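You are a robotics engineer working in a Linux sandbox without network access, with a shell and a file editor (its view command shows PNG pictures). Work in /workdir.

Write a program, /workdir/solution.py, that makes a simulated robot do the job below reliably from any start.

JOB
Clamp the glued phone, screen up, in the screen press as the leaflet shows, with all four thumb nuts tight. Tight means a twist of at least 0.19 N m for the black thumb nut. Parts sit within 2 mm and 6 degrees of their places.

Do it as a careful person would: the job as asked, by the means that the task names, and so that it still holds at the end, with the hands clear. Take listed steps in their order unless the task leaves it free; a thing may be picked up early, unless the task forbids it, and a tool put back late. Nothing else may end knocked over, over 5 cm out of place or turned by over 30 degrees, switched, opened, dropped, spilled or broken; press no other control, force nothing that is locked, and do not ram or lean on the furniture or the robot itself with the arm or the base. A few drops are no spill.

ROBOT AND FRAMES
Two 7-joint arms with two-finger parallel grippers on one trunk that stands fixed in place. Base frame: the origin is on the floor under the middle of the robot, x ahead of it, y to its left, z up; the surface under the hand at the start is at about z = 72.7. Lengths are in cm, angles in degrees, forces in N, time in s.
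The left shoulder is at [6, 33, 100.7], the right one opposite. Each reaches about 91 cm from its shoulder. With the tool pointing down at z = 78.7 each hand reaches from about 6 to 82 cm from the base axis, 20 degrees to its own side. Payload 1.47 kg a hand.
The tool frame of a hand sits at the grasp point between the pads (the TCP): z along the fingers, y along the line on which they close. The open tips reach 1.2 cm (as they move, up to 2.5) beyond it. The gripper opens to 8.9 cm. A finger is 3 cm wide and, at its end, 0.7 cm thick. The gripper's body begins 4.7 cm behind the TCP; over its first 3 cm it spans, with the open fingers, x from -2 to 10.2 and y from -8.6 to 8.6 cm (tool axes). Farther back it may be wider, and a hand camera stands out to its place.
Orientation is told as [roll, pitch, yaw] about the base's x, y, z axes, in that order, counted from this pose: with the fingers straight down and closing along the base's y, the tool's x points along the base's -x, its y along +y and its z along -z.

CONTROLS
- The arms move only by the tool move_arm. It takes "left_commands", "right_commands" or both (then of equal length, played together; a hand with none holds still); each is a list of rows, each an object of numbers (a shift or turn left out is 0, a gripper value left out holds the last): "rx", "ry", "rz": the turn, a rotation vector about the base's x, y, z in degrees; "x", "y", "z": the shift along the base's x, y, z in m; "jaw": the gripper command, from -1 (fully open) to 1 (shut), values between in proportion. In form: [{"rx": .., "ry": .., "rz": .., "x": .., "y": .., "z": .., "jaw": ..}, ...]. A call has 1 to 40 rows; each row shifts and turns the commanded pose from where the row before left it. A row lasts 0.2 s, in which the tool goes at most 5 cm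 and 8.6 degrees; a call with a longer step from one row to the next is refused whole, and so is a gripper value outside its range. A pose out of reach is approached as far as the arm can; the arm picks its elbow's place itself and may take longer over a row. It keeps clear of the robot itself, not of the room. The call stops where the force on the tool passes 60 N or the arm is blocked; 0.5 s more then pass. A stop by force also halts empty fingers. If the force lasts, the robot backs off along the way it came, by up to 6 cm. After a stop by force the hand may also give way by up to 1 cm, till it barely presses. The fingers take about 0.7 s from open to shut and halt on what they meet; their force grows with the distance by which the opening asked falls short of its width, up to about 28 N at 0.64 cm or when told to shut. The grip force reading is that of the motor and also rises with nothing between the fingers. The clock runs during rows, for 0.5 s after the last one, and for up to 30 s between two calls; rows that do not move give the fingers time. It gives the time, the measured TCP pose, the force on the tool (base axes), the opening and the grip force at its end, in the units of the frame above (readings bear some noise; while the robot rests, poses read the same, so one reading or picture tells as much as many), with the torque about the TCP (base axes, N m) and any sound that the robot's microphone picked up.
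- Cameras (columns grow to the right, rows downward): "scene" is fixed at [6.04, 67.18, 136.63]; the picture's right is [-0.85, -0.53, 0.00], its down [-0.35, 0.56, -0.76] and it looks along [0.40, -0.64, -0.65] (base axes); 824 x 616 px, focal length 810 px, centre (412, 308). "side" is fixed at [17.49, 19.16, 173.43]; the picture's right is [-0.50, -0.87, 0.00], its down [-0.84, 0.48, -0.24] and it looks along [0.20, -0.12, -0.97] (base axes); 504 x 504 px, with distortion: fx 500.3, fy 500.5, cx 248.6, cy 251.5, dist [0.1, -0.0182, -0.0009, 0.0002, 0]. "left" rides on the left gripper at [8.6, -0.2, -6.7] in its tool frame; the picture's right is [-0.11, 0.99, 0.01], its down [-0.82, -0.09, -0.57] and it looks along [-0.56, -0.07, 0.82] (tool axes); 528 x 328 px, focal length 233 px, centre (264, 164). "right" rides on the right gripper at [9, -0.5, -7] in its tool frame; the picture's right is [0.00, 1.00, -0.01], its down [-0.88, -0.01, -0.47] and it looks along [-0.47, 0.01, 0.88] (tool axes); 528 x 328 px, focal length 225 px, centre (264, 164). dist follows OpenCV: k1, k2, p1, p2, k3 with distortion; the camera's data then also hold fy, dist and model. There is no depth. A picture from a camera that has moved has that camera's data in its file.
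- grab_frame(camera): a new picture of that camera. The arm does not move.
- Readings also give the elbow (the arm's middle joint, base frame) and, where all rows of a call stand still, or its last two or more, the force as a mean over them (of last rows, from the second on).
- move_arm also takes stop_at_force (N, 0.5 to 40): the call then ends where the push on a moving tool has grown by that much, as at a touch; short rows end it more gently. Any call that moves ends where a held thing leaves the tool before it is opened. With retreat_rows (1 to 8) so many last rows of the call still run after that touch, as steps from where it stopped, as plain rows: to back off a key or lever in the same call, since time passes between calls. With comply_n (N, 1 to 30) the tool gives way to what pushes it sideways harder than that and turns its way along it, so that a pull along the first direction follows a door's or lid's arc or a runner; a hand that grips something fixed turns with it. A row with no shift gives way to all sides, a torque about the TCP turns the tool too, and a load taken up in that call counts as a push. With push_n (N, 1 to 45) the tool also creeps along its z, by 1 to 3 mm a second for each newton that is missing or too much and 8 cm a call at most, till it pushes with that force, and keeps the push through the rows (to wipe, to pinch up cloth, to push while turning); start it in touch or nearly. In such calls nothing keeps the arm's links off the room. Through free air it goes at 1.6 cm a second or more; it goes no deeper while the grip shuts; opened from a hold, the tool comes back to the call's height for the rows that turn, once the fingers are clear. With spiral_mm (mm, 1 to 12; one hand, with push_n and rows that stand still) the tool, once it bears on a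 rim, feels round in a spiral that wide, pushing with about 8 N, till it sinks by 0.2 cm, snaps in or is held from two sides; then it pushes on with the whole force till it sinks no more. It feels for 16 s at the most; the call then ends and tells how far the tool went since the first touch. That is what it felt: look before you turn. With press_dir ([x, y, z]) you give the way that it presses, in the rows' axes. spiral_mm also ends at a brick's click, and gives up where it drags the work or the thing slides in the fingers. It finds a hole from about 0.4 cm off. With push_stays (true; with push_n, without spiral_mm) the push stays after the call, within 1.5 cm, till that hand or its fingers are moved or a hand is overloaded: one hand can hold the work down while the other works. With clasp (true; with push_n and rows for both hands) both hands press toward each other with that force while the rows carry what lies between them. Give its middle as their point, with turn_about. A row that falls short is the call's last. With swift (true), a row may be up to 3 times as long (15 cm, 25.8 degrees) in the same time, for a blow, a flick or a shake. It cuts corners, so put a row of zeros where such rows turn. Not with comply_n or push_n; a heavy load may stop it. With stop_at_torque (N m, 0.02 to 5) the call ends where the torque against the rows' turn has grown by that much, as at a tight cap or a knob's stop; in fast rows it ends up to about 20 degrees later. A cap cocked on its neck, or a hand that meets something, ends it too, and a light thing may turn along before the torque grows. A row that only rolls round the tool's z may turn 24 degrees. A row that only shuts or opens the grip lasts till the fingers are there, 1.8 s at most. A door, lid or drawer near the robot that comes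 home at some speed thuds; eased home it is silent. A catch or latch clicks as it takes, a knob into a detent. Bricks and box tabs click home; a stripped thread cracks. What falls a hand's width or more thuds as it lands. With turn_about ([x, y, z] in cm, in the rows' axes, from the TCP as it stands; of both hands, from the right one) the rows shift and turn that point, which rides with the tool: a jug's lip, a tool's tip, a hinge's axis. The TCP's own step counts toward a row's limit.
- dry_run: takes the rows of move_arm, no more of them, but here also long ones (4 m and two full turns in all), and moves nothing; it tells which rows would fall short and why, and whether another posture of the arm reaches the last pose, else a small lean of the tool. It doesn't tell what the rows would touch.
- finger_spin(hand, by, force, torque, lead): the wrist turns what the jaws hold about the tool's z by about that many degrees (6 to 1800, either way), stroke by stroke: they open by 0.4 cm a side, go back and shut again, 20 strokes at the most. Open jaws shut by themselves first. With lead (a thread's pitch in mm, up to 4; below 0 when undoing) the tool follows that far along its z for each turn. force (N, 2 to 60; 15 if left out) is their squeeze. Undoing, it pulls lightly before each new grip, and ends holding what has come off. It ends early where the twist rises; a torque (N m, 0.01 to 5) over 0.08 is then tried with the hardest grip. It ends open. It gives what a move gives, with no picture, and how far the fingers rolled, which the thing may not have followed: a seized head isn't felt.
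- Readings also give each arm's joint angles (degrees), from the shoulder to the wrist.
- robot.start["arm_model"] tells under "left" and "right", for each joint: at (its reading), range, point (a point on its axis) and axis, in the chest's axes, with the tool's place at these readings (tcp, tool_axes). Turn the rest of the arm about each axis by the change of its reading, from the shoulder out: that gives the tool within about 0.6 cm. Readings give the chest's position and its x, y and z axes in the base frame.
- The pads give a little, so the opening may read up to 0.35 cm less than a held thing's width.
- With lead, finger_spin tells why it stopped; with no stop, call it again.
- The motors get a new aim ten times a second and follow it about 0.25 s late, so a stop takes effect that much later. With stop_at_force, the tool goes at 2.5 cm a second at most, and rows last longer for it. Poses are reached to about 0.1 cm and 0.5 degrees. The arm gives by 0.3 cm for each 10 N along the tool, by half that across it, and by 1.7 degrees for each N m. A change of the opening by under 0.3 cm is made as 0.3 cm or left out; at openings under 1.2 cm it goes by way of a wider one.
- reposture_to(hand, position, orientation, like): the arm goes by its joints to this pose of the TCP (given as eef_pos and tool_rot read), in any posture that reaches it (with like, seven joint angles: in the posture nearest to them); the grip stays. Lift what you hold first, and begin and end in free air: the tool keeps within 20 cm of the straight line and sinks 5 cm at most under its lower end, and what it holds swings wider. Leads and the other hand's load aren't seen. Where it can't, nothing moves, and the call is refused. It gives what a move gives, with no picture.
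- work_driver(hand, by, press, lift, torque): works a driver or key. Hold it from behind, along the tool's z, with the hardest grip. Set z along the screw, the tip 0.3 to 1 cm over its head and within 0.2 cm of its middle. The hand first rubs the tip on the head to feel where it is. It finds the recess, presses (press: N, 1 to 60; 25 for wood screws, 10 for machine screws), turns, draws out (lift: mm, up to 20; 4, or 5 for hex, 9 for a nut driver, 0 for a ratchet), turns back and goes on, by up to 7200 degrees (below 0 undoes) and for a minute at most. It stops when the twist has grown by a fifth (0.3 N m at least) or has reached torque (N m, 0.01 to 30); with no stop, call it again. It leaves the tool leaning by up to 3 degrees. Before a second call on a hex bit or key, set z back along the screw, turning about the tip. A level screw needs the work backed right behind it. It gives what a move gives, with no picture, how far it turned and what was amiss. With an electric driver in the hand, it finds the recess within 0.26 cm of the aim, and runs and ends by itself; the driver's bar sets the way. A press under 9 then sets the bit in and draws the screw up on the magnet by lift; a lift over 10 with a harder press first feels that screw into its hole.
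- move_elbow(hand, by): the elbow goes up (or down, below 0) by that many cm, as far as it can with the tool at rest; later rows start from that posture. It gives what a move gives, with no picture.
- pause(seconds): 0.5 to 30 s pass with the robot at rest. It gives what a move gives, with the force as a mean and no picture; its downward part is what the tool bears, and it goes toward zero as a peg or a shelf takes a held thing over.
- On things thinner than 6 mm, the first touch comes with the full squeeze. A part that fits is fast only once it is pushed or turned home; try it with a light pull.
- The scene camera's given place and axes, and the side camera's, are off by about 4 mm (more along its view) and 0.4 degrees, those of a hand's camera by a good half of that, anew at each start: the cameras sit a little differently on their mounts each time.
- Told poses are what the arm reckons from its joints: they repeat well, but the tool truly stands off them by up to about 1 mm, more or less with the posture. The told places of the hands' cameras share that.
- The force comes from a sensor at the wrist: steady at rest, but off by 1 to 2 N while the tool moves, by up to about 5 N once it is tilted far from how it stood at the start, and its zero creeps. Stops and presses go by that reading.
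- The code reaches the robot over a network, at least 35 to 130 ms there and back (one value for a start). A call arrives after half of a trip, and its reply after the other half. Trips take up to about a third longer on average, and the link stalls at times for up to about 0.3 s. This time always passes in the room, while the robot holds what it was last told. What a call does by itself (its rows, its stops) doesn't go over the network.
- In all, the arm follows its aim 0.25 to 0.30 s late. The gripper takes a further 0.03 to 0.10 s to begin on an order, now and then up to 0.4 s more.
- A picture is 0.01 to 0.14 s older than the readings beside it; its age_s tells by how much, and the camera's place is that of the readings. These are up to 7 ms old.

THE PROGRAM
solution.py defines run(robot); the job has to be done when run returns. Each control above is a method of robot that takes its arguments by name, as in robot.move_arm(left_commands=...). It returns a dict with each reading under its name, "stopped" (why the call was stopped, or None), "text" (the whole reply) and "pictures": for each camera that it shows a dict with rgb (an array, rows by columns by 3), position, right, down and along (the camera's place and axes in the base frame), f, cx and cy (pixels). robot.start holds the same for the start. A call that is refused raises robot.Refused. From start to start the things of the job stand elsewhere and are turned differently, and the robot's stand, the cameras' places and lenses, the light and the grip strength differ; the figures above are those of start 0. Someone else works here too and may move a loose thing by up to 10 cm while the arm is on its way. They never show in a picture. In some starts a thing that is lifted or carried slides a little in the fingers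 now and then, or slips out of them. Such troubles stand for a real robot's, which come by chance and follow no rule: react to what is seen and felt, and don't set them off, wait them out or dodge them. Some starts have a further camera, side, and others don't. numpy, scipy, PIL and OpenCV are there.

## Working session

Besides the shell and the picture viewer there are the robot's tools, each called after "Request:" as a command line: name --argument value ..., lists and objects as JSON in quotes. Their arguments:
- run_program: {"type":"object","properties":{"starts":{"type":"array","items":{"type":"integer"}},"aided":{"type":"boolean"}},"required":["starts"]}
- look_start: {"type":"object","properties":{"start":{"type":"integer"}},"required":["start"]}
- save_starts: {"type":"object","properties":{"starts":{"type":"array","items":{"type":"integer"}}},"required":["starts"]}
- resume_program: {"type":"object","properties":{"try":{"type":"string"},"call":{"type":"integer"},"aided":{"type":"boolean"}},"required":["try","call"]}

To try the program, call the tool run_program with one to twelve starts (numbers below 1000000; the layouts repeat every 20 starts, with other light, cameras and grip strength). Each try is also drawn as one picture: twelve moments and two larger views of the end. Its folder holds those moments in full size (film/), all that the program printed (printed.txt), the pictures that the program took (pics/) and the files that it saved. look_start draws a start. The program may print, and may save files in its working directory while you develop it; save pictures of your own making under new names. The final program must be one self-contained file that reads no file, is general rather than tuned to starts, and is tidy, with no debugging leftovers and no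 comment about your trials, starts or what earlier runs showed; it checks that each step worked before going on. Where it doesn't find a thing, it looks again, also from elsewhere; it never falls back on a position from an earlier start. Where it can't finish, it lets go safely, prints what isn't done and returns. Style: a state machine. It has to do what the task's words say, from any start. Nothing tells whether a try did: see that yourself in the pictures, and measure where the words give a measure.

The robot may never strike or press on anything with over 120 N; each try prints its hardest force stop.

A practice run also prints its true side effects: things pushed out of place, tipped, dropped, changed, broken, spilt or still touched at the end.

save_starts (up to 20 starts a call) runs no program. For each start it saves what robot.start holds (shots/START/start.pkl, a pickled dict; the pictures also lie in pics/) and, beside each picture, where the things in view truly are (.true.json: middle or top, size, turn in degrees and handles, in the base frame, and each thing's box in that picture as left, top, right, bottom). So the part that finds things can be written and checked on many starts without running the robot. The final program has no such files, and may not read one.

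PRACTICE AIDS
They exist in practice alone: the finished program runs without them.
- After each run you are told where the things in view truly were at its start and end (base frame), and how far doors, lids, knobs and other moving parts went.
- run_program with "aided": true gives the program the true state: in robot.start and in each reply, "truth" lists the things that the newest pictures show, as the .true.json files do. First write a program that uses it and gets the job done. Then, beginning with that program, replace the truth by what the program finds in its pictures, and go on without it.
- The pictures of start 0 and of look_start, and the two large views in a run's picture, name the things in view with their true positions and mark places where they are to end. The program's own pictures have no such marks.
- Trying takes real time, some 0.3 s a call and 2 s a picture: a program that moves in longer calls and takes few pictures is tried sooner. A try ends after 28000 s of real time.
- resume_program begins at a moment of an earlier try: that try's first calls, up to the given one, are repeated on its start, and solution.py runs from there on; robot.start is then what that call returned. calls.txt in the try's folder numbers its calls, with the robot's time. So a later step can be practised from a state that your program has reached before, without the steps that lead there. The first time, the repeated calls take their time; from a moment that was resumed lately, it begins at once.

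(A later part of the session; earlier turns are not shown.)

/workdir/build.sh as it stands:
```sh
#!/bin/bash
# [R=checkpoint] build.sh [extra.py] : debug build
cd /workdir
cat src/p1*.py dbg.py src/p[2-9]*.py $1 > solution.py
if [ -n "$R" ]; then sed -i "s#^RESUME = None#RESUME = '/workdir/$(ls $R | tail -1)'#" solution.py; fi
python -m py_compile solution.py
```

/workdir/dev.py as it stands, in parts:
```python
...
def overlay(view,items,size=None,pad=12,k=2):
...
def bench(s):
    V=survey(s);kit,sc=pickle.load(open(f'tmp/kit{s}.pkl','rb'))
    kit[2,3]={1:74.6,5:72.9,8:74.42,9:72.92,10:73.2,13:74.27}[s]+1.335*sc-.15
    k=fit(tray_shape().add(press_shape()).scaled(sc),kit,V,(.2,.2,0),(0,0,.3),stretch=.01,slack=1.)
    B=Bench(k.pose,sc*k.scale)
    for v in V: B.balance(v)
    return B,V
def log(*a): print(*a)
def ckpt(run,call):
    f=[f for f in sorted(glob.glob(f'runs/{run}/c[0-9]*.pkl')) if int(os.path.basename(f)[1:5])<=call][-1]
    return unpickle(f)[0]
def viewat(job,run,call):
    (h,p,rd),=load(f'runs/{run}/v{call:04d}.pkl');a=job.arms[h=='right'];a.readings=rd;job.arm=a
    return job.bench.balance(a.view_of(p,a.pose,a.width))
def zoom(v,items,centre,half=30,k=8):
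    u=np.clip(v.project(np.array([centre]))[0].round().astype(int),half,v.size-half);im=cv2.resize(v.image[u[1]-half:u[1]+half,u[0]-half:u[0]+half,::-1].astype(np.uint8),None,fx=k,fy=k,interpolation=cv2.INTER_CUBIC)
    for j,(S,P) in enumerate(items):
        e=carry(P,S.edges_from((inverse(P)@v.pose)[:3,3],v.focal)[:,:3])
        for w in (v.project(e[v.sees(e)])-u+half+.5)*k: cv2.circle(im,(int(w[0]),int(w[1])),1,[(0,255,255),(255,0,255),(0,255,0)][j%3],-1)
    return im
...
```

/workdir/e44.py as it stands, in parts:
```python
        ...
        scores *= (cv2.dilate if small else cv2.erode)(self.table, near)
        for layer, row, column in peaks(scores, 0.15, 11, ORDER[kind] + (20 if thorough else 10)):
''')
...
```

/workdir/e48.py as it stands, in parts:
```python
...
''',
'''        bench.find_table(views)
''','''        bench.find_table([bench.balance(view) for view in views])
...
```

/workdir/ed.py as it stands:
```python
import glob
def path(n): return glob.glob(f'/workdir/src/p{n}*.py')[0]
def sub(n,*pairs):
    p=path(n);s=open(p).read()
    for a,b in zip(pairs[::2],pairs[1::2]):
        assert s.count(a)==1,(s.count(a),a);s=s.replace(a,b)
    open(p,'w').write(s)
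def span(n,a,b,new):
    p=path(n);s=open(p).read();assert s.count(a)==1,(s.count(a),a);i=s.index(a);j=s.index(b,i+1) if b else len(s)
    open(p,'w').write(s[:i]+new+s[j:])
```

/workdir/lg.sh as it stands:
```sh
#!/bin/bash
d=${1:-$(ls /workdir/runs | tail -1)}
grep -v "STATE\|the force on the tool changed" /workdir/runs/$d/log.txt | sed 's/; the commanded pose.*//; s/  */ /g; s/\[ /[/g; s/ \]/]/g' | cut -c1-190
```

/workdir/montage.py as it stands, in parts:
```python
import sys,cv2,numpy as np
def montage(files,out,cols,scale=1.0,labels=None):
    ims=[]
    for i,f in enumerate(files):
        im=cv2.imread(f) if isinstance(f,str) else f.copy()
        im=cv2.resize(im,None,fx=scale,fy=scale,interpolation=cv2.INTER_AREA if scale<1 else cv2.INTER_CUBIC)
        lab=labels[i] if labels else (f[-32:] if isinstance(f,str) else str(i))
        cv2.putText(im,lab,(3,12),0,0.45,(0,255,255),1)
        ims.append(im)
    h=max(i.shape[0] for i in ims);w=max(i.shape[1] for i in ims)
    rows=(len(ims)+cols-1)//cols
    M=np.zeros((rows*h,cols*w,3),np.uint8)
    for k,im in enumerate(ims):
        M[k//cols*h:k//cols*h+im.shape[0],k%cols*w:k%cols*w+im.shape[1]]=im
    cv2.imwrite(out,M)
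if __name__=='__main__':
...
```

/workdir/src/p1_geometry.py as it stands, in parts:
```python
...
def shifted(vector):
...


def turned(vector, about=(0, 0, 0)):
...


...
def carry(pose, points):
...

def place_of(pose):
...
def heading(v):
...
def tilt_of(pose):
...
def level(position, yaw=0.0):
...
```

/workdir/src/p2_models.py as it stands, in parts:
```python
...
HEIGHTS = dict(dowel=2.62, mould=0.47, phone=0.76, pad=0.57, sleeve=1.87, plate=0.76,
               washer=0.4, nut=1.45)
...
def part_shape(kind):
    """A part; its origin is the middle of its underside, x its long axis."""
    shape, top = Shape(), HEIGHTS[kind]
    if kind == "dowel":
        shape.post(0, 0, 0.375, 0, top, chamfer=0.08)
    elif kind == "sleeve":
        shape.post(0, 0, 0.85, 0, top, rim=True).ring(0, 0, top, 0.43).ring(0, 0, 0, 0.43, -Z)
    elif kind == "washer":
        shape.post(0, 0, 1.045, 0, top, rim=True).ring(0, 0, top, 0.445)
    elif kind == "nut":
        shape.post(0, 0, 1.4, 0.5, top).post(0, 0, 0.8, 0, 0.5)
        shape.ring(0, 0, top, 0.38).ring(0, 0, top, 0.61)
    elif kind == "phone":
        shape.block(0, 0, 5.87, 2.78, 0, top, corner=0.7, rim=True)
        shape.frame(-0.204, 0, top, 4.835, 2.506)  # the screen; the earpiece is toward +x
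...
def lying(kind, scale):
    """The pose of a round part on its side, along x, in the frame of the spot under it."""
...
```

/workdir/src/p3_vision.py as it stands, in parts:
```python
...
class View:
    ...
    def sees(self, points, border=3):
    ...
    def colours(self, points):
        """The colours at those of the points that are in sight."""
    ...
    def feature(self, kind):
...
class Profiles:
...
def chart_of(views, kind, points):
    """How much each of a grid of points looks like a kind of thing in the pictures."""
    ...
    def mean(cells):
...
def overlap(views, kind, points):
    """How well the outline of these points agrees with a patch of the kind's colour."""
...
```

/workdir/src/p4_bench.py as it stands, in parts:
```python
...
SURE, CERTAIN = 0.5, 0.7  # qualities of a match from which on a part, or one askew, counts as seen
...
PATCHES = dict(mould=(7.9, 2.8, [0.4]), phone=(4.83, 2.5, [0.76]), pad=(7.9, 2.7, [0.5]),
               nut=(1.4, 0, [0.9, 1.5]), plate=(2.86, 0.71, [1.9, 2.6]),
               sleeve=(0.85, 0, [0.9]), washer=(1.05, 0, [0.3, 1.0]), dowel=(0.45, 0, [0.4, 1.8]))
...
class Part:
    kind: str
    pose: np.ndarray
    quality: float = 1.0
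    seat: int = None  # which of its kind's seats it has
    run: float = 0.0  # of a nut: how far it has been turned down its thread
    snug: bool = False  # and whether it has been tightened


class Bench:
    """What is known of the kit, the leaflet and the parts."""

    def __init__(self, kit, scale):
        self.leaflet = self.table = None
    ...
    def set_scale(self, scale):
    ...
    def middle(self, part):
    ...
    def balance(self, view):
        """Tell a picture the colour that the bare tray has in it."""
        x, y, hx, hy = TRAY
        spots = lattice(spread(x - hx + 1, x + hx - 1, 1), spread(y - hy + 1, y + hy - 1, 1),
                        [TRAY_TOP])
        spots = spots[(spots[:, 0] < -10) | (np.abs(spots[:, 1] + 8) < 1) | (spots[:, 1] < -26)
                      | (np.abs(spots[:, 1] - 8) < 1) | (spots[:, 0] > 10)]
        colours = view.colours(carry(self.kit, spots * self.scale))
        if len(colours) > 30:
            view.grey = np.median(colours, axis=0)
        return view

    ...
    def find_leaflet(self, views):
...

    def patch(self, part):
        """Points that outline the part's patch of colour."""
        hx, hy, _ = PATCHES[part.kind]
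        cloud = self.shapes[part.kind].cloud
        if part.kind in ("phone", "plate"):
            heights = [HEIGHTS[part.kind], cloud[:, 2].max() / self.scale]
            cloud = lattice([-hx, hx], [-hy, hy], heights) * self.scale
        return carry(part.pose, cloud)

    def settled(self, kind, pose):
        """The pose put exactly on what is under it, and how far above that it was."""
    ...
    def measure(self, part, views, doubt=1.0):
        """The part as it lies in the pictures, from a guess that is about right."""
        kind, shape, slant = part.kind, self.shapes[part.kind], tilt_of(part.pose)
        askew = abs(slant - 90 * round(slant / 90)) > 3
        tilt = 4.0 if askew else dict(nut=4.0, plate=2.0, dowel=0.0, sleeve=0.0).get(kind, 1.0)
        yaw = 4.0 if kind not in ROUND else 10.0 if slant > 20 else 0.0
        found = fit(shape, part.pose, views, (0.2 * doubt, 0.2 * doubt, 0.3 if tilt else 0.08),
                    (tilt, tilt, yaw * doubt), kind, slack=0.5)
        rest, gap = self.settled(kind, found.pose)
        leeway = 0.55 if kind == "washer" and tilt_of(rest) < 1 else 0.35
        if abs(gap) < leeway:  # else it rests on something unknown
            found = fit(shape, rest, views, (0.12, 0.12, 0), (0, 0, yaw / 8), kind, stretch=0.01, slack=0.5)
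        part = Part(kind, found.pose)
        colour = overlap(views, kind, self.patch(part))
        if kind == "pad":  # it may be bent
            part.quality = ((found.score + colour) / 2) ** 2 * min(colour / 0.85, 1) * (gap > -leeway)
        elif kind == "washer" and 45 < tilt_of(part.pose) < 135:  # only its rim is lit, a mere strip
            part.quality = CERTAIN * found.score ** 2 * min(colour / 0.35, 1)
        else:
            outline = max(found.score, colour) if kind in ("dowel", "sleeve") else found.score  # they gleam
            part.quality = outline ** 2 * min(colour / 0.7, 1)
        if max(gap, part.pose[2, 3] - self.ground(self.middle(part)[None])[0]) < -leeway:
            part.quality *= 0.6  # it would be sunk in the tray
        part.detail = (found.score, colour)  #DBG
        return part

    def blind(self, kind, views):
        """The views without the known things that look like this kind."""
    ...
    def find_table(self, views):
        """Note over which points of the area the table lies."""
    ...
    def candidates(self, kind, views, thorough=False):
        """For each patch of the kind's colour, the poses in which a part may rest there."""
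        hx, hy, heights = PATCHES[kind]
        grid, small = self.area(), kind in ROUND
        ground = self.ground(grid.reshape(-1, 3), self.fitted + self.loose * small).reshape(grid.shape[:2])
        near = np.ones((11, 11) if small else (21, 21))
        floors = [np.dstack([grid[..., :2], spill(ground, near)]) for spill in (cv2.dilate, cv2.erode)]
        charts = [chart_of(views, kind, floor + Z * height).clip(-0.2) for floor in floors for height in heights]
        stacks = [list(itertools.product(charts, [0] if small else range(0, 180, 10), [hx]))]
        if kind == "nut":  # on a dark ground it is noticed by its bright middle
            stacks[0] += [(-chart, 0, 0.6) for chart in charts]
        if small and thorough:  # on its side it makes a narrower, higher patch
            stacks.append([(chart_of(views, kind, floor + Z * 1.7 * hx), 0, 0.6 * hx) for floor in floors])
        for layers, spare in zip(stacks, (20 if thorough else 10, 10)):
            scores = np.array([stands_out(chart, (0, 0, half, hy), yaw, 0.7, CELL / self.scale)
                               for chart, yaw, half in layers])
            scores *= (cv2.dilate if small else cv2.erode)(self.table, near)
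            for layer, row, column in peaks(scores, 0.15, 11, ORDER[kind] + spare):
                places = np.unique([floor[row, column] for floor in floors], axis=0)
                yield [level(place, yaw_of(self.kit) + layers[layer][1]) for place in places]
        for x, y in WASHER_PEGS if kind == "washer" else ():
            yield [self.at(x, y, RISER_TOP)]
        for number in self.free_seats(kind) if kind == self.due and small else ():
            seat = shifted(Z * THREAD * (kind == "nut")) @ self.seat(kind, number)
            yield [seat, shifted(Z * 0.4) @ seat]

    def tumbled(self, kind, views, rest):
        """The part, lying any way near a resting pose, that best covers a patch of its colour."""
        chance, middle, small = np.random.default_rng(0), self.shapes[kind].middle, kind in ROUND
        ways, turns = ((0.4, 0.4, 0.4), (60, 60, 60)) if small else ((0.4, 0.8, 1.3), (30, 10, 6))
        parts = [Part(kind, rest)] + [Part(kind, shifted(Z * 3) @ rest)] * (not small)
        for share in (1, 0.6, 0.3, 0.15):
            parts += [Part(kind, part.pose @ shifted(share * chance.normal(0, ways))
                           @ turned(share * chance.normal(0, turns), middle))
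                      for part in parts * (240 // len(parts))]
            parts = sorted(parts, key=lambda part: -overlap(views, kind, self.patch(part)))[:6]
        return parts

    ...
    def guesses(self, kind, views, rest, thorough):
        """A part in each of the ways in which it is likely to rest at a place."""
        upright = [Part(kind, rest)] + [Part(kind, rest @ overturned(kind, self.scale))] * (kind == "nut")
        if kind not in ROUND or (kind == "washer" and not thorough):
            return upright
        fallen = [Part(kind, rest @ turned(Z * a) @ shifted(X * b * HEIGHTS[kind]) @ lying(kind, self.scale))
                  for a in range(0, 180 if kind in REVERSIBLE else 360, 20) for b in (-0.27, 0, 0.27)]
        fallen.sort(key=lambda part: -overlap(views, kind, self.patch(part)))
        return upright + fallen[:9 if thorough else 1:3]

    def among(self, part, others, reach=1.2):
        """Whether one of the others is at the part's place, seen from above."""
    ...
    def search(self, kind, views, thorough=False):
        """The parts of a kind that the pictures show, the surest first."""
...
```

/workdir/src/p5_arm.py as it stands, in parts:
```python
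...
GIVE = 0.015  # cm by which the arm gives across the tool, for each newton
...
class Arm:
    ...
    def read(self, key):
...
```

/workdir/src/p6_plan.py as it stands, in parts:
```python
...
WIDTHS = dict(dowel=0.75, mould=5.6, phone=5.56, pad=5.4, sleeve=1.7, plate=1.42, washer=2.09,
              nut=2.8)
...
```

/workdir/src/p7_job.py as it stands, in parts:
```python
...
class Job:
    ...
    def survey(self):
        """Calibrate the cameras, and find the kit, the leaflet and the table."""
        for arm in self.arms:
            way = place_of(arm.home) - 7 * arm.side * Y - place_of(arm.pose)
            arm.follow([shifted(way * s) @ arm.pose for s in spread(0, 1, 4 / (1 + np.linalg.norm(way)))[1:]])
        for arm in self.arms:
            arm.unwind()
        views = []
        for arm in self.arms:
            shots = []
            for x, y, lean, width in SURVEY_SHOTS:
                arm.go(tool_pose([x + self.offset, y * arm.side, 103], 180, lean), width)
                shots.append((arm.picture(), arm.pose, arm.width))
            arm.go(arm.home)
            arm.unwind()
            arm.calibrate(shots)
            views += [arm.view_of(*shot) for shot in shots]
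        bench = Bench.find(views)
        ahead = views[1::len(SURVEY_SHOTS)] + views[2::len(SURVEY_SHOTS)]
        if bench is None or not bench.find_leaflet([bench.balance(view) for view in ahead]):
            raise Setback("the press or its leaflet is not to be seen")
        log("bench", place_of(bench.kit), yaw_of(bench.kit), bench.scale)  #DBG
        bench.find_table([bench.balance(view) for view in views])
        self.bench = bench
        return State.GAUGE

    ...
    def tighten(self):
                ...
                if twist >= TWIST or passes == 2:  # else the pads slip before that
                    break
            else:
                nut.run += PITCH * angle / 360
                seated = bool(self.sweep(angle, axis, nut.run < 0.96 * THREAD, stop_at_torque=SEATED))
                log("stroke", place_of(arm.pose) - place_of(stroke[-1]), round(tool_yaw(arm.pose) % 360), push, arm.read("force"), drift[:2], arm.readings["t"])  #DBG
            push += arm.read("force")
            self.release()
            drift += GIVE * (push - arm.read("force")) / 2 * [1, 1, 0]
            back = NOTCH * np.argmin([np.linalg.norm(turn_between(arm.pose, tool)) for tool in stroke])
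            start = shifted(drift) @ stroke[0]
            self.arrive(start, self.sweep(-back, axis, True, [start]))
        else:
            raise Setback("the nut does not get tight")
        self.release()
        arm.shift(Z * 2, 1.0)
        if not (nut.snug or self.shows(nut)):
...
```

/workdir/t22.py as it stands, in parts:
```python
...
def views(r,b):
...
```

```bash
cd /workdir && grep "UPSET\|set_aside\|SETBACK" runs/043_start148/log.txt | head -8 | cut -c1-150; grep "stock washer" runs/043_start148/log.txt | sed -n '1,3p;$p' | cut -c1-250; cat > t55.py <<'EOF'
from t22 import *
ims=[];L=[]
for r,b,c,ax in [('043_start141',597,[54.8,1.0,75.6],[-.82,.57]),('043_start141',621,[54.8,1.0,75.6],[-.82,.57]),('043_start144',754,[57.2,-14,74],[-.73,.69]),('043_start144',830,[57.2,-14,74],[-.73,.69]),('043_start158',596,[31.5,-13.8,75.6],[-.74,.67]),('043_start158',618,[31.5,-13.8,75.6],[-.74,.67])]:
    k='washer';job,V=views(r,b);B=job.bench;c=np.array(c);B.loose=[p for p in B.loose if p.kind not in ('washer','dowel')]
    W=sorted([v for v in V if v.sees(c[None],12)[0]],key=lambda v:np.linalg.norm(place_of(v.pose)-c))
    g=Part(k,level(c-Z*WIDTHS[k]/2*B.scale,heading(ax))@lying(k,B.scale));m=B.measure(g,B.blind(k,W[:3]))
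    D=[np.linalg.norm((place_of(x[0])-c)[:2]) for x in B.candidates(k,B.blind(k,V),True)]
    print(r,b,len(W),np.array(m.detail),round(m.quality,2),B.middle(m),'cand',[(i,round(d,1)) for i,d in enumerate(D) if d<1.5],len(D))
    for v in (W+W[:1]*4)[:4]: ims.append(zoom(v,[],c,half=20,k=4));L.append(r[9:])
montage(ims,'tmp/m.png',8,1.0,L)
EOF
python t55.py
```

```text
[68] UPSET nut 0 lying right 6.381 [ 29.23 -46.86  74.3 ] to [ 38.39 -35.81  75.68] [ 0.49 -0.87  0.  ] -28.0
[87] UPSET nut 90 overturned right 6.44 [ 38.39 -35.81  75.68] to [32.24 -6.96 74.3 ] [-0. -0. -1.] -28.0
[107] UPSET none nut 0 0
[107] UPSET none washer 0 0
[567] SETBACK no washer is to be seen 
[589] SETBACK no washer is to be seen 
[613] SETBACK no washer is to be seen 
[635] SETBACK no washer is to be seen 
[65] stock washer [ 41.49 -33.59  75.27] t0 q0.90 [ 41.   -39.41  75.27] t0 q0.88 [ 42.06 -27.82  75.27] t0 q0.85 [ 40.54 -45.26  75.27] t0 q0.82
[127] stock washer [ 40.55 -45.26  75.27] t0 q0.88 [ 41.02 -39.42  75.27] t0 q0.88 [ 42.06 -27.83  75.27] t0 q0.87
[589] stock washer
[657] stock washer
043_start141 597 26 [0.94 0.22] 0.38 [54.75  1.07 75.52] cand [(11, np.float64(1.2)), (31, np.float64(0.2))] 43
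043_start141 621 7 [0.86 0.27] 0.4 [54.97  0.87 75.52] cand [(9, np.float64(0.8))] 31
043_start144 754 34 [0.91 0.35] 0.58 [ 57.15 -14.09  74.09] cand [] 36
043_start144 830 5 [0.85 0.31] 0.45 [ 57.37 -14.08  74.09] cand [] 31
043_start158 596 4 [0.92 0.44] 0.59 [ 31.63 -13.92  75.49] cand [] 30
043_start158 618 3 [0.97 0.22] 0.4 [ 31.59 -13.89  75.49] cand [(14, np.float64(1.1))] 35
```

View /workdir/tmp/m.png

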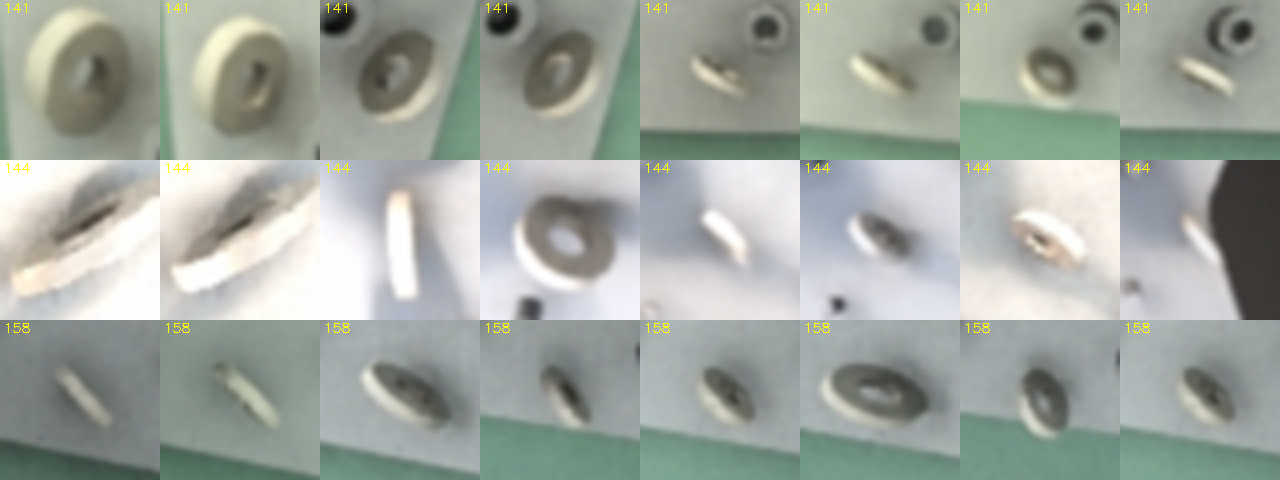

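```bash
cd /workdir && cat > e50.py <<'EOF'
from ed import *
sub(3,'''    if kind == "sleeve":
        return np.clip((r - g''','''    if kind == "speck":  # any small thing that is lighter or darker than what is round it
        around = cv2.medianBlur(colours.astype(np.uint8), 51).astype(np.float32)
        return np.clip(np.abs(np.log((colours + 8) / (around + 8))).max(2) / 0.15, 0, 1)
    if kind == "sleeve":
        return np.clip((r - g''')
sub(4,'''    snug: bool = False  # and whether it has been tightened
''','''    snug: bool = False  # and whether it has been tightened

    @property
    def colour(self):
        """What it looks like; a washer on edge has a bright rim and a dark face."""
        return "speck" if self.kind == "washer" and 50 < tilt_of(self.pose) < 130 else self.kind
''',
'''    def patch(self, part):
        """Points that outline the part's patch of colour."""''','''    def match(self, part, views):
        """How well the part's outline agrees with a patch of its colour."""''',
'''        return carry(part.pose, cloud)

    def settled''','''        return overlap(views, part.colour, carry(part.pose, cloud))

    def settled''',
'''        colour = overlap(views, kind, self.patch(part))''','''        colour = self.match(part, views)''',
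'''        elif kind == "washer" and 45 < tilt_of(part.pose) < 135:  # only its rim is lit, a mere strip
            part.quality = CERTAIN * found.score ** 2 * min(colour / 0.35, 1)''','''        elif part.colour == "speck":
            part.quality = CERTAIN * found.score ** 2 * min(colour / 0.55, 1)''',
'''fallen.sort(key=lambda part: -overlap(views, kind, self.patch(part)))''','''fallen.sort(key=lambda part: -self.match(part, views))''',
'''sorted(parts, key=lambda part: -overlap(views, kind, self.patch(part)))[:6]''','''sorted(parts, key=lambda part: -self.match(part, views))[:6]''',
'''            stacks.append([(chart_of(views, kind, floor + Z * 1.7 * hx), 0, 0.6 * hx) for floor in floors])
        for layers, spare in zip(stacks, (20 if thorough else 10, 10)):''','''            colour, height = ("speck", 1.2) if kind == "washer" else (kind, 1.7 * hx)
            stacks.append([(chart_of(views, colour, floor + Z * height), 0, 0.6 * hx) for floor in floors])
        for layers in stacks:''',
'''ORDER[kind] + spare):''','''ORDER[kind] + (20 if thorough else 10)):''')
EOF
python e50.py && sed -i "s/('043_start141',597,\[54.8,1.0,75.6\],\[-.82,.57\])/('043_start141',644,[54.8,1.0,75.6],[-.82,.57])/; s/('043_start144',754,/('043_start144',854,/" t55.py && python t55.py && cat t51.py
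```

```text
043_start141 644 4 [0.94 0.35] 0.4 [54.94  0.91 75.52] cand [(3, np.float64(0.9))] 39
043_start141 621 7 [0.86 0.45] 0.43 [54.97  0.87 75.52] cand [(9, np.float64(0.8))] 41
043_start144 854 4 [0.85 0.27] 0.25 [ 57.36 -14.07  74.09] cand [] 41
043_start144 830 5 [0.85 0.34] 0.31 [ 57.37 -14.08  74.09] cand [] 41
043_start158 596 4 [0.92 0.46] 0.49 [ 31.63 -13.92  75.49] cand [(19, np.float64(0.3))] 40
043_start158 618 3 [0.97 0.34] 0.41 [ 31.59 -13.89  75.49] cand [(14, np.float64(1.1))] 45
from t22 import *
import dev,multiprocessing as mp
def one(a):
    r,b=a;job,V=views(r,b);B=job.bench;B.set_scale(B.scale);out=[]
    L=B.loose
    for k in sys.argv[1:]:
        B.loose=[p for p in L if list(PATCHES).index(p.kind)<list(PATCHES).index(k)]
        for th in (False,True):
            t=time.time();F=B.search(k,V,th);out.append(f"{k}{'*'*th}({time.time()-t:.0f}s) "+' '.join(f"t{tilt_of(p.pose):.0f}:{p.quality:.2f}" for p in F))
            if len(F)>=4:break
    print(r,b,' | '.join(out),flush=True)
if __name__=='__main__':
    J=[]
    for d in sorted(glob.glob('runs/042_*')):
        C=[int(l[1:].split(']')[0]) for l in open(d+'/log.txt') if '] again' in l];J+=[(d[5:],c) for c in sorted(set(C))[-2:]]
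    J+=[('041_start120',c) for c in (524,544,564)];cv2.setNumThreads(1);mp.Pool(2).map(one,J,1)
```

```bash
cd /workdir && sed -e 's/^    for v in (W+W\[:1\]\*4).*/    print([round(B.match(m,[v]),2) for v in W])\n    for v in (W+W[:1]*4)[:2]:\n        ims.append(zoom(v,[(B.shapes[k],m.pose)],c,half=20,k=4));u=copy.copy(v);u.image=np.dstack([v.feature("speck")*255]*3);ims.append(zoom(u,[],c,half=20,k=4));L+=[r[9:]]*2/' t55.py > t56.py && python t56.py
```

```text
043_start141 644 4 [0.94 0.35] 0.4 [54.94  0.91 75.52] cand [(3, np.float64(0.9))] 39
[np.float64(0.39), np.float64(0.0), np.float64(0.6), np.float64(0.4)]
043_start141 621 7 [0.86 0.45] 0.43 [54.97  0.87 75.52] cand [(9, np.float64(0.8))] 41
[np.float64(0.36), np.float64(0.43), np.float64(0.55), np.float64(0.42), np.float64(0.0), np.float64(0.0), np.float64(0.57)]
043_start144 854 4 [0.85 0.27] 0.25 [ 57.36 -14.07  74.09] cand [] 41
[np.float64(0.0), np.float64(0.29), np.float64(0.34), np.float64(0.36)]
043_start144 830 5 [0.85 0.34] 0.31 [ 57.37 -14.08  74.09] cand [] 41
[np.float64(0.0), np.float64(0.45), np.float64(0.35), np.float64(0.33), np.float64(0.0)]
043_start158 596 4 [0.92 0.46] 0.49 [ 31.63 -13.92  75.49] cand [(19, np.float64(0.3))] 40
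[np.float64(0.31), np.float64(0.44), np.float64(0.54), np.float64(0.5)]
043_start158 618 3 [0.97 0.34] 0.41 [ 31.59 -13.89  75.49] cand [(14, np.float64(1.1))] 45
[np.float64(0.46), np.float64(0.0), np.float64(0.63)]
```

View /workdir/tmp/m.png

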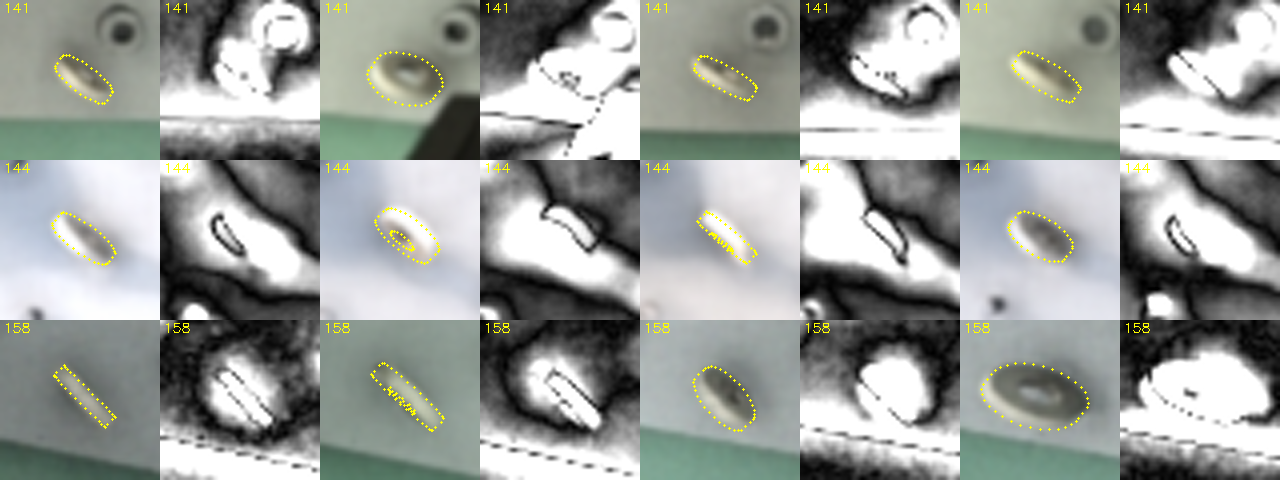

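```bash
cd /workdir && cat > e51.py <<'EOF'
from ed import *
sub(3,'''    if kind == "speck":  # any small thing that is lighter or darker than what is round it
        around = cv2.medianBlur(colours.astype(np.uint8), 51).astype(np.float32)
        return np.clip(np.abs(np.log((colours + 8) / (around + 8))).max(2) / 0.15, 0, 1)
''','''    if kind == "rim":  # a narrow, bright strip
        return np.clip(cv2.morphologyEx(r, cv2.MORPH_TOPHAT, np.ones((9, 9))) / 0.17, 0, 1.5)
''')
sub(4,'''a washer on edge has a bright rim and a dark face."""
        return "speck"''','''of a washer on edge, only the top of the rim is lit."""
        return "rim"''',
'''        return overlap(views, part.colour, carry(part.pose, cloud))''','''        cloud = carry(part.pose, cloud)
        if part.colour == "rim":
            cloud = cloud[cloud[:, 2] > cloud[:, 2].max() - 0.6]
        return overlap(views, part.colour, cloud)''',
'''part.colour == "speck"''','''part.colour == "rim"''',
'''            colour, height = ("speck", 1.2) if kind == "washer" else (kind, 1.7 * hx)
            stacks.append([(chart_of(views, colour, floor + Z * height), 0, 0.6 * hx) for floor in floors])''',
'''            colour, half = ("rim", 0.45) if kind == "washer" else (kind, 0.6 * hx)
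            stacks.append([(chart_of(views, colour, floor + Z * 1.7 * hx), 0, half) for floor in floors])''')
EOF
python e51.py && sed -i 's/v.feature("speck")\*255/v.feature("rim")*170/; s/round(B.match(m,\[v\]),2)/float(round(B.match(m,[v]),2))/' t56.py && python t56.py
```

```text
043_start141 644 4 [0.94 0.41] 0.47 [54.94  0.91 75.52] cand [(3, np.float64(0.9)), (12, np.float64(0.8))] 39
[0.42, 0.37, 0.48, 0.57]
043_start141 621 7 [0.86 0.53] 0.5 [54.97  0.87 75.52] cand [(9, np.float64(0.8)), (18, np.float64(0.3))] 41
[0.52, 0.54, 0.53, 0.54, 0.41, 0.3, 0.43]
043_start144 854 4 [0.85 0.48] 0.44 [ 57.36 -14.07  74.09] cand [(22, np.float64(0.3))] 41
[0.64, 0.43, 0.44, 0.36]
043_start144 830 5 [0.85 0.47] 0.43 [ 57.37 -14.08  74.09] cand [(19, np.float64(0.2))] 41
[0.51, 0.45, 0.45, 0.0, 0.44]
043_start158 596 4 [0.92 0.67] 0.59 [ 31.63 -13.92  75.49] cand [(17, np.float64(0.6))] 40
[0.66, 0.79, 0.59, 0.42]
043_start158 618 3 [0.97 0.39] 0.46 [ 31.59 -13.89  75.49] cand [(14, np.float64(1.1)), (18, np.float64(1.1))] 45
[0.4, 0.34, 0.47]
```

View /workdir/tmp/m.png

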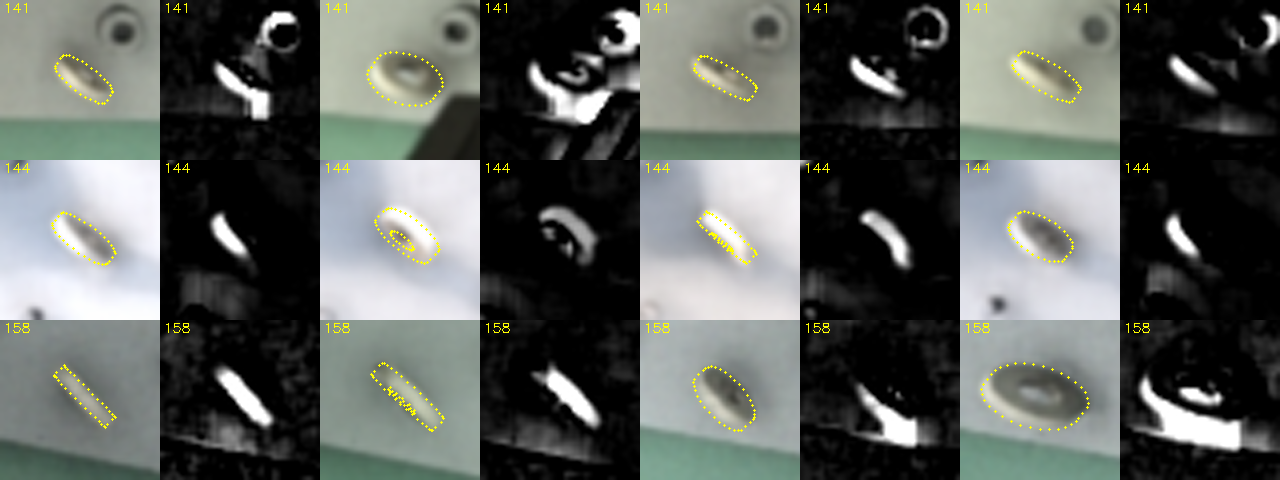

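```bash
cd /workdir && grep -n '"rim"' src/*.py | cut -c1-140 && cat > e52.py <<'EOF'
from ed import *
sub(3,'np.ones((9, 9))) / 0.17','np.ones((10, 10))) / 0.17') if 0 else None
sub(4,'''            part.quality = CERTAIN * found.score ** 2 * min(colour / 0.55, 1)''','''            part.quality = 0.8 * found.score ** 2 * min(colour / 0.42, 1)''',
'''        fallen = [Part(kind, rest @ turned(Z * a) @ shifted(X * b * HEIGHTS[kind]) @ lying(kind, self.scale))
                  for a in range(0, 180 if kind in REVERSIBLE else 360, 20) for b in (-0.27, 0, 0.27)]''',
'''        play = 0.27 * max(HEIGHTS[kind], 1.3)
        fallen = [Part(kind, rest @ turned(Z * a) @ shifted(X * b) @ lying(kind, self.scale))
                  for a in range(0, 180 if kind in REVERSIBLE else 360, 20) for b in (-play, 0, play)]''')
EOF
python e52.py && cat > t57.py <<'EOF'
from t22 import *
import dev,multiprocessing as mp
def one(a):
    r,b=a;job,V=views(r,b);B=job.bench;B.set_scale(B.scale);k='washer'
    if len(V)>9: return
    B.loose=[p for p in B.loose if list(PATCHES).index(p.kind)<list(PATCHES).index(k)]
    t=time.time();F=[p for p in B.search(k,V,True) if not B.among(p,[q for q in B.fitted if q.kind in (k,'dowel')])]
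    print(r,b,f"{time.time()-t:.0f}s",' '.join(f"{B.middle(p).round(1)}t{tilt_of(p.pose):.0f}:{p.quality:.2f}" for p in F),flush=True)
if __name__=='__main__':
    J=[]
    for s in (141,144,148,158):
        d=f'runs/043_start{s}'
        C=[int(l[1:].split(']')[0]) for l in open(d+'/log.txt') if '] again' in l];J+=[(d[5:],c) for c in sorted(set(C))[-3:]]
    cv2.setNumThreads(1);mp.Pool(2).map(one,J,1)
EOF
timeout 560 python t57.py
```

```text
src/p3_vision.py:89:    if kind == "rim":  # a narrow, bright strip
src/p4_bench.py:29:        return "rim" if self.kind == "washer" and 50 < tilt_of(self.pose) < 130 else self.kind
src/p4_bench.py:181:        if part.colour == "rim":
src/p4_bench.py:217:        elif part.colour == "rim":
src/p4_bench.py:264:            colour, half = ("rim", 0.45) if kind == "washer" else (kind, 0.6 * hx)
043_start141 668 34s [55.   0.9 75.5]t90:0.69
043_start141 644 37s 
043_start144 807 31s [ 57.3 -14.   74.1]t90:0.61
043_start141 700 36s [55.   0.9 75.5]t90:0.63 [78.4 -6.5 75.5]t89:0.55
043_start144 830 33s [ 57.3 -14.1  74.1]t90:0.57
043_start144 854 31s [ 57.4 -14.1  74.1]t90:0.57
043_start148 635 36s [ 40.9 -33.7  75.3]t61:0.73
043_start148 613 44s 
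043_start148 657 32s [ 40.9 -33.7  75.3]t63:0.77
043_start158 618 41s 
043_start158 641 34s [ 31.6 -13.9  75.5]t90:0.63 [56.9 -7.5 75.9]t89:0.59
043_start158 665 34s [ 31.6 -13.9  75.5]t89:0.71
```

View /workdir/runs/043_start148/film.png

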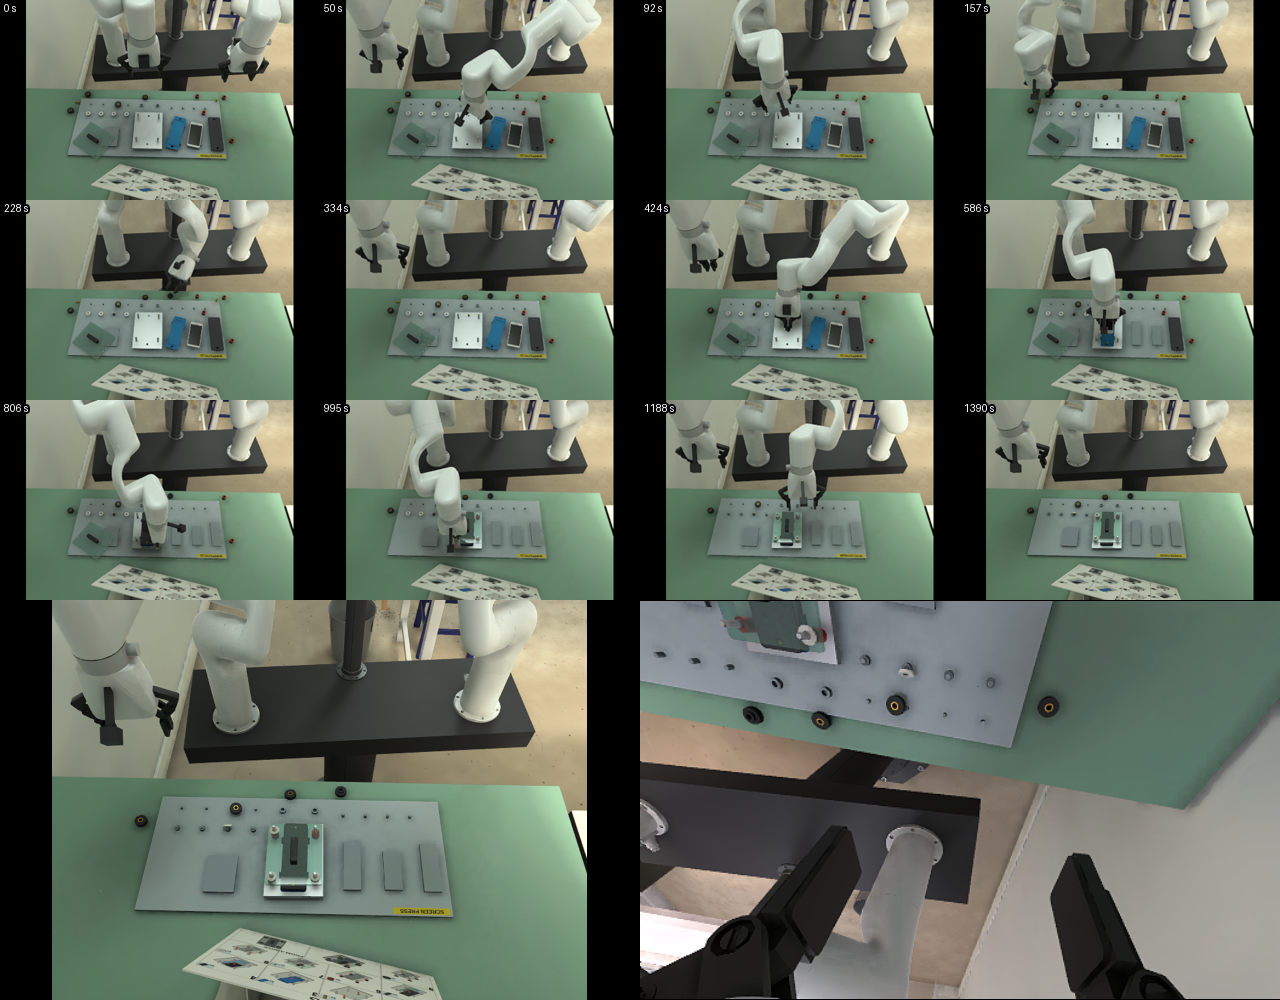

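```bash
cd /workdir && cat > final.sh <<'EOF'
#!/bin/bash
# the final build: no debugging lines
cd /workdir
cat src/p[1-9]*.py | grep -v '#DBG' > ${1:-solution.py}
python -m py_compile ${1:-solution.py}
EOF
chmod +x final.sh && ./final.sh tmp/final.py && grep -c "" tmp/final.py && grep -n "log(\|note(" tmp/final.py | grep -v np.log; awk 'length>100' tmp/final.py | wc -l; awk 'length>120' tmp/final.py | wc -l; python -m pyflakes tmp/final.py 2>&1 | head -5; cat x_tmp.py; ls runs/043_start153 | grep "^c02[4-9]"; grep -n "SETBACK" runs/043_start153/log.txt | cut -c1-100
python - <<'EOF'
from ed import *
sub(7,'''            drift += GIVE * (push - arm.read("force")) / 2 * [1, 1, 0]''','''            drift = np.clip(drift + GIVE * (push - arm.read("force")) / 2 * [1, 1, 0], -0.2, 0.2)''',
'''        ahead = views[1::len(SURVEY_SHOTS)] + views[2::len(SURVEY_SHOTS)]
        if bench is None or not bench.find_leaflet([bench.balance(view) for view in ahead]):
''','''        ahead = views[1::len(SURVEY_SHOTS)] + views[2::len(SURVEY_SHOTS)]
        if bench is None or not bench.find_leaflet(ahead):
''','''bench.find_table([bench.balance(view) for view in views])''','''bench.find_table(views)''')
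EOF
for d in runs/04[13]_*; do grep "stroke" $d/log.txt | sed 's/.*\] \[\([^]]*\)\] [0-9.]*$/\1/' ; done | awk '{a=$1<0?-$1:$1;b=$2<0?-$2:$2;m=a>b?a:b;h[int(m*20)]++}END{for(i=0;i<9;i++)print i/20,h[i]}' | tr '\n' ';'
```

```text
2120
62
0
python3.13: No module named pyflakes

_choose = Job.choose
def choose(self):
    return State.END if self.bench.due == STOP_AT else _choose(self)
Job.choose = choose
STOP_AT = "mould"
c0241_PRESS_HOME.pkl
c0246_CHECK.pkl
c0246_CHOOSE.pkl
c0247_PICK.pkl
c0255_INSERT.pkl
c0256_RECOVER.pkl
c0260_SEARCH.pkl
c0278_CHOOSE.pkl
c0278_RECOVER.pkl
c0282_SEARCH.pkl
148:[256] SETBACK stopped in row 9 (right hand): the held thing left the tool; the commanded pose is
161:[278] SETBACK no mould is to be seen 
175:[301] SETBACK no mould is to be seen 
189:[324] SETBACK no mould is to be seen 
202:[346] SETBACK no mould is to be seen 
0 278;0.05 106;0.1 25;0.15 9;0.2 8;0.25 6;0.3 ;0.35 ;0.4 ;
```

```bash
cd /workdir && grep -n "np.clip(drift\|find_leaflet(ahead" src/p7_job.py | cut -c1-120; sed -i 's/^STOP_AT = .*/STOP_AT = "phone"/' x_tmp.py && R='runs/043_start153/c0256_RECOVER*' ./build.sh x_tmp.py && grep -n "^RESUME" solution.py
```

```text
429:        if bench is None or not bench.find_leaflet(ahead):
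646:            drift = np.clip(drift + GIVE * (push - arm.read("force")) / 2 * [1, 1, 0], -0.2, 0.2)
127:RESUME = '/workdir/runs/043_start153/c0256_RECOVER.pkl'
```

Request:
resume_program --try "043_start153" --call 256

```text
start 153: the program ran to its end; ended at 797 s after 105 calls; force stops 0; side effects: none; picture: runs/044_start153/film.png
truly, at the start (base frame, cm): brass dowel middle [38.6, -8.7, 75.6], turned -147.0 degrees; brass dowel middle [34.6, -41.7, 74.8], turned 166.0 degrees; blue mould middle [52.7, 3.6, 75.4], turned 77.0 degrees; glued phone middle [53.6, 12.9, 75.4], turned -113.0 degrees; foam pad middle [56.0, 22.5, 75.3], turned -98.0 degrees; clear pressure plate middle [49.4, -35.0, 76.1], turned 110.0 degrees; red stop sleeve middle [65.6, -7.0, 74.3], turned 75.0 degrees; white washer middle [41.5, -17.0, 75.2], turned -117.0 degrees; red stop sleeve middle [43.5, 23.4, 75.2], turned 73.0 degrees; white washer middle [40.7, -23.0, 75.2], turned 60.0 degrees; red stop sleeve middle [39.4, 16.2, 75.2], turned -155.0 degrees; white washer middle [39.9, -29.2, 75.2], turned 83.0 degrees; red stop sleeve middle [34.6, 9.4, 74.4], turned 126.0 degrees; white washer middle [38.9, -35.2, 75.2], turned -107.0 degrees; black thumb nut middle [51.2, -17.6, 75.0], turned 115.0 degrees; black thumb nut middle [29.8, -35.1, 75.0], turned -99.0 degrees
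truly, at the end (base frame, cm): 
choose: no mould is to be seen
pick: the mould is not where it was seen
pick: the mould is not where it was seen
choose: no mould is to be seen
Not done: 1 x mould to fit, 1 x phone to fit, 1 x pad to fit, 4 x sleeve to fit, 1 x plate to fit, 4 x washer to fit, 4 x nut to fit.
```

```bash
cd /workdir && ./lg.sh 044_start153 | grep "mould\|seen" | cut -c1-170; ls runs/044_start153 | grep "^v" | tr '\n' ' '
```

```text
[278] stock mould
[278] stock mould
[278] SETBACK no mould is to be seen 
[300] stock mould
[300] stock mould [51.18 -5.73 78.74] t49 q0.83
[301] MOVE mould right 1.87 relays 0 [51.18 -5.73 78.74] yaw/lean [355. 0. 172. 10.] seat 0
[303] seen [-0.14 0.07 -0.02] 48.406 [0.91 0.87] [-0.01 -0. 0.01] 0.824
[305] seen [-0.02 -0. -0.01] 47.651 [0.88 0.39] [-0.04 -0.06 -0.24] 0.001
[305] SETBACK the mould is not where it was seen 
[328] stock mould
[328] stock mould [51.19 -5.76 78.75] t49 q0.78
[331] MOVE mould right 1.862 relays 0 [51.19 -5.76 78.75] yaw/lean [355. 0. 172. 10.] seat 0
[333] seen [-0.15 0.08 -0.02] 48.696 [0.89 0.87] [-0.02 -0.01 0.01] 0.799
[335] seen [0.08 0.08 -0.12] 46.405 [0.74 0.39] [-0.25 -0.26 -0.05] 0.001
[335] SETBACK the mould is not where it was seen 
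[357] stock mould
[357] stock mould
[357] SETBACK no mould is to be seen 
v0262.pkl v0264.pkl v0266.pkl v0268.pkl v0272.pkl v0274.pkl v0276.pkl v0278.pkl v0284.pkl v0286.pkl v0288.pkl v0290.pkl v0294.pkl v0296.pkl v0298.pkl v0300.pkl v0303.pkl v0305.pkl v0311.pkl v0313.pkl v0315.pkl v0317.pkl v0321.pkl v0323.pkl v0325.pkl v0328.pkl v0333.pkl v0335.pkl v0341.pkl v0343.pkl v0345.pkl v0347.pkl v0351.pkl v0353.pkl v0355.pkl v0357.pkl 
```

```bash
cd /workdir && cat > t58.py <<'EOF'
from t22 import *
r='044_start153';job=ckpt(r,305);B=job.bench;ims=[]
p=job.move.part
for c in (303,305):
    v=viewat(job,r,c);ims.append(overlay(v,[(B.shapes['mould'],p.pose)],k=1.1));print(v.grey, v.colours(B.cloud(p)).mean(0))
    ims.append(cv2.resize(np.dstack([np.clip(v.feature('mould')*170,0,255).astype(np.uint8)]*3),None,fx=1.1,fy=1.1))
montage(ims,'tmp/m.png',2,1.0,['303','f','305','f'])
EOF
python t58.py
```

```text
[116.68 125.41 163.28] [ 58.3  100.7  150.07]
[ 54.03 104.28 146.6 ] [ 51.01  89.8  136.28]
```

View /workdir/tmp/m.png

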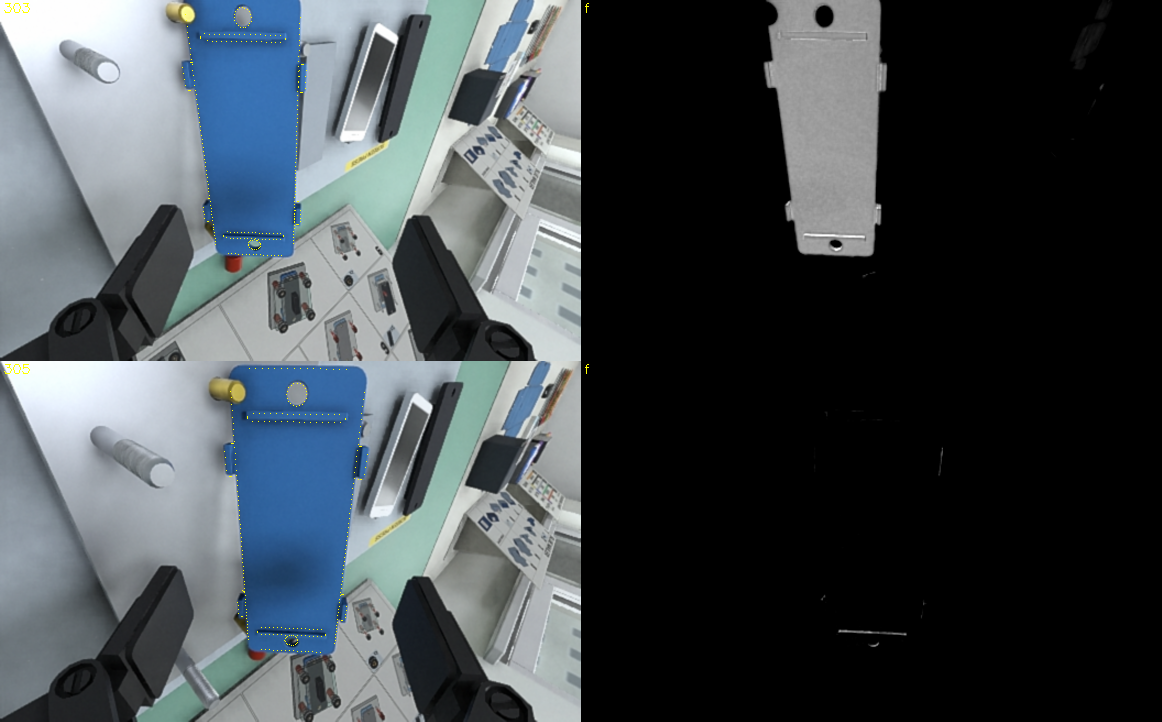

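```bash
cd /workdir && python - <<'EOF'
from ed import *
sub(4,'''        if len(colours) > 30:''','''        colours = colours[colours.max(1) < 1.7 * colours.min(1)]  # a coloured part may be in the way
        if len(colours) > 30:''')
EOF
R='runs/043_start153/c0256_RECOVER*' ./build.sh x_tmp.py && python t58.py
```

```text
[191.69 199.08 191.59] [ 58.3  100.7  150.07]
[161.71 165.54 163.65] [ 51.01  89.8  136.28]
```

Request:
resume_program --try "043_start153" --call 256

```text
start 153: the program ran to its end; ended at 599 s after 48 calls; force stops 0; side effects: none; picture: runs/045_start153/film.png
truly, at the start (base frame, cm): brass dowel middle [38.6, -8.7, 75.6], turned -147.0 degrees; brass dowel middle [34.6, -41.7, 74.8], turned 166.0 degrees; blue mould middle [52.7, 3.6, 75.4], turned 77.0 degrees; glued phone middle [53.6, 12.9, 75.4], turned -113.0 degrees; foam pad middle [56.0, 22.5, 75.3], turned -98.0 degrees; clear pressure plate middle [49.4, -35.0, 76.1], turned 110.0 degrees; red stop sleeve middle [65.6, -7.0, 74.3], turned 75.0 degrees; white washer middle [41.5, -17.0, 75.2], turned -117.0 degrees; red stop sleeve middle [43.5, 23.4, 75.2], turned 73.0 degrees; white washer middle [40.7, -23.0, 75.2], turned 60.0 degrees; red stop sleeve middle [39.4, 16.2, 75.2], turned -155.0 degrees; white washer middle [39.9, -29.2, 75.2], turned 83.0 degrees; red stop sleeve middle [34.6, 9.4, 74.4], turned 126.0 degrees; white washer middle [38.9, -35.2, 75.2], turned -107.0 degrees; black thumb nut middle [51.2, -17.6, 75.0], turned 115.0 degrees; black thumb nut middle [29.8, -35.1, 75.0], turned -99.0 degrees
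truly, at the end (base frame, cm):
```

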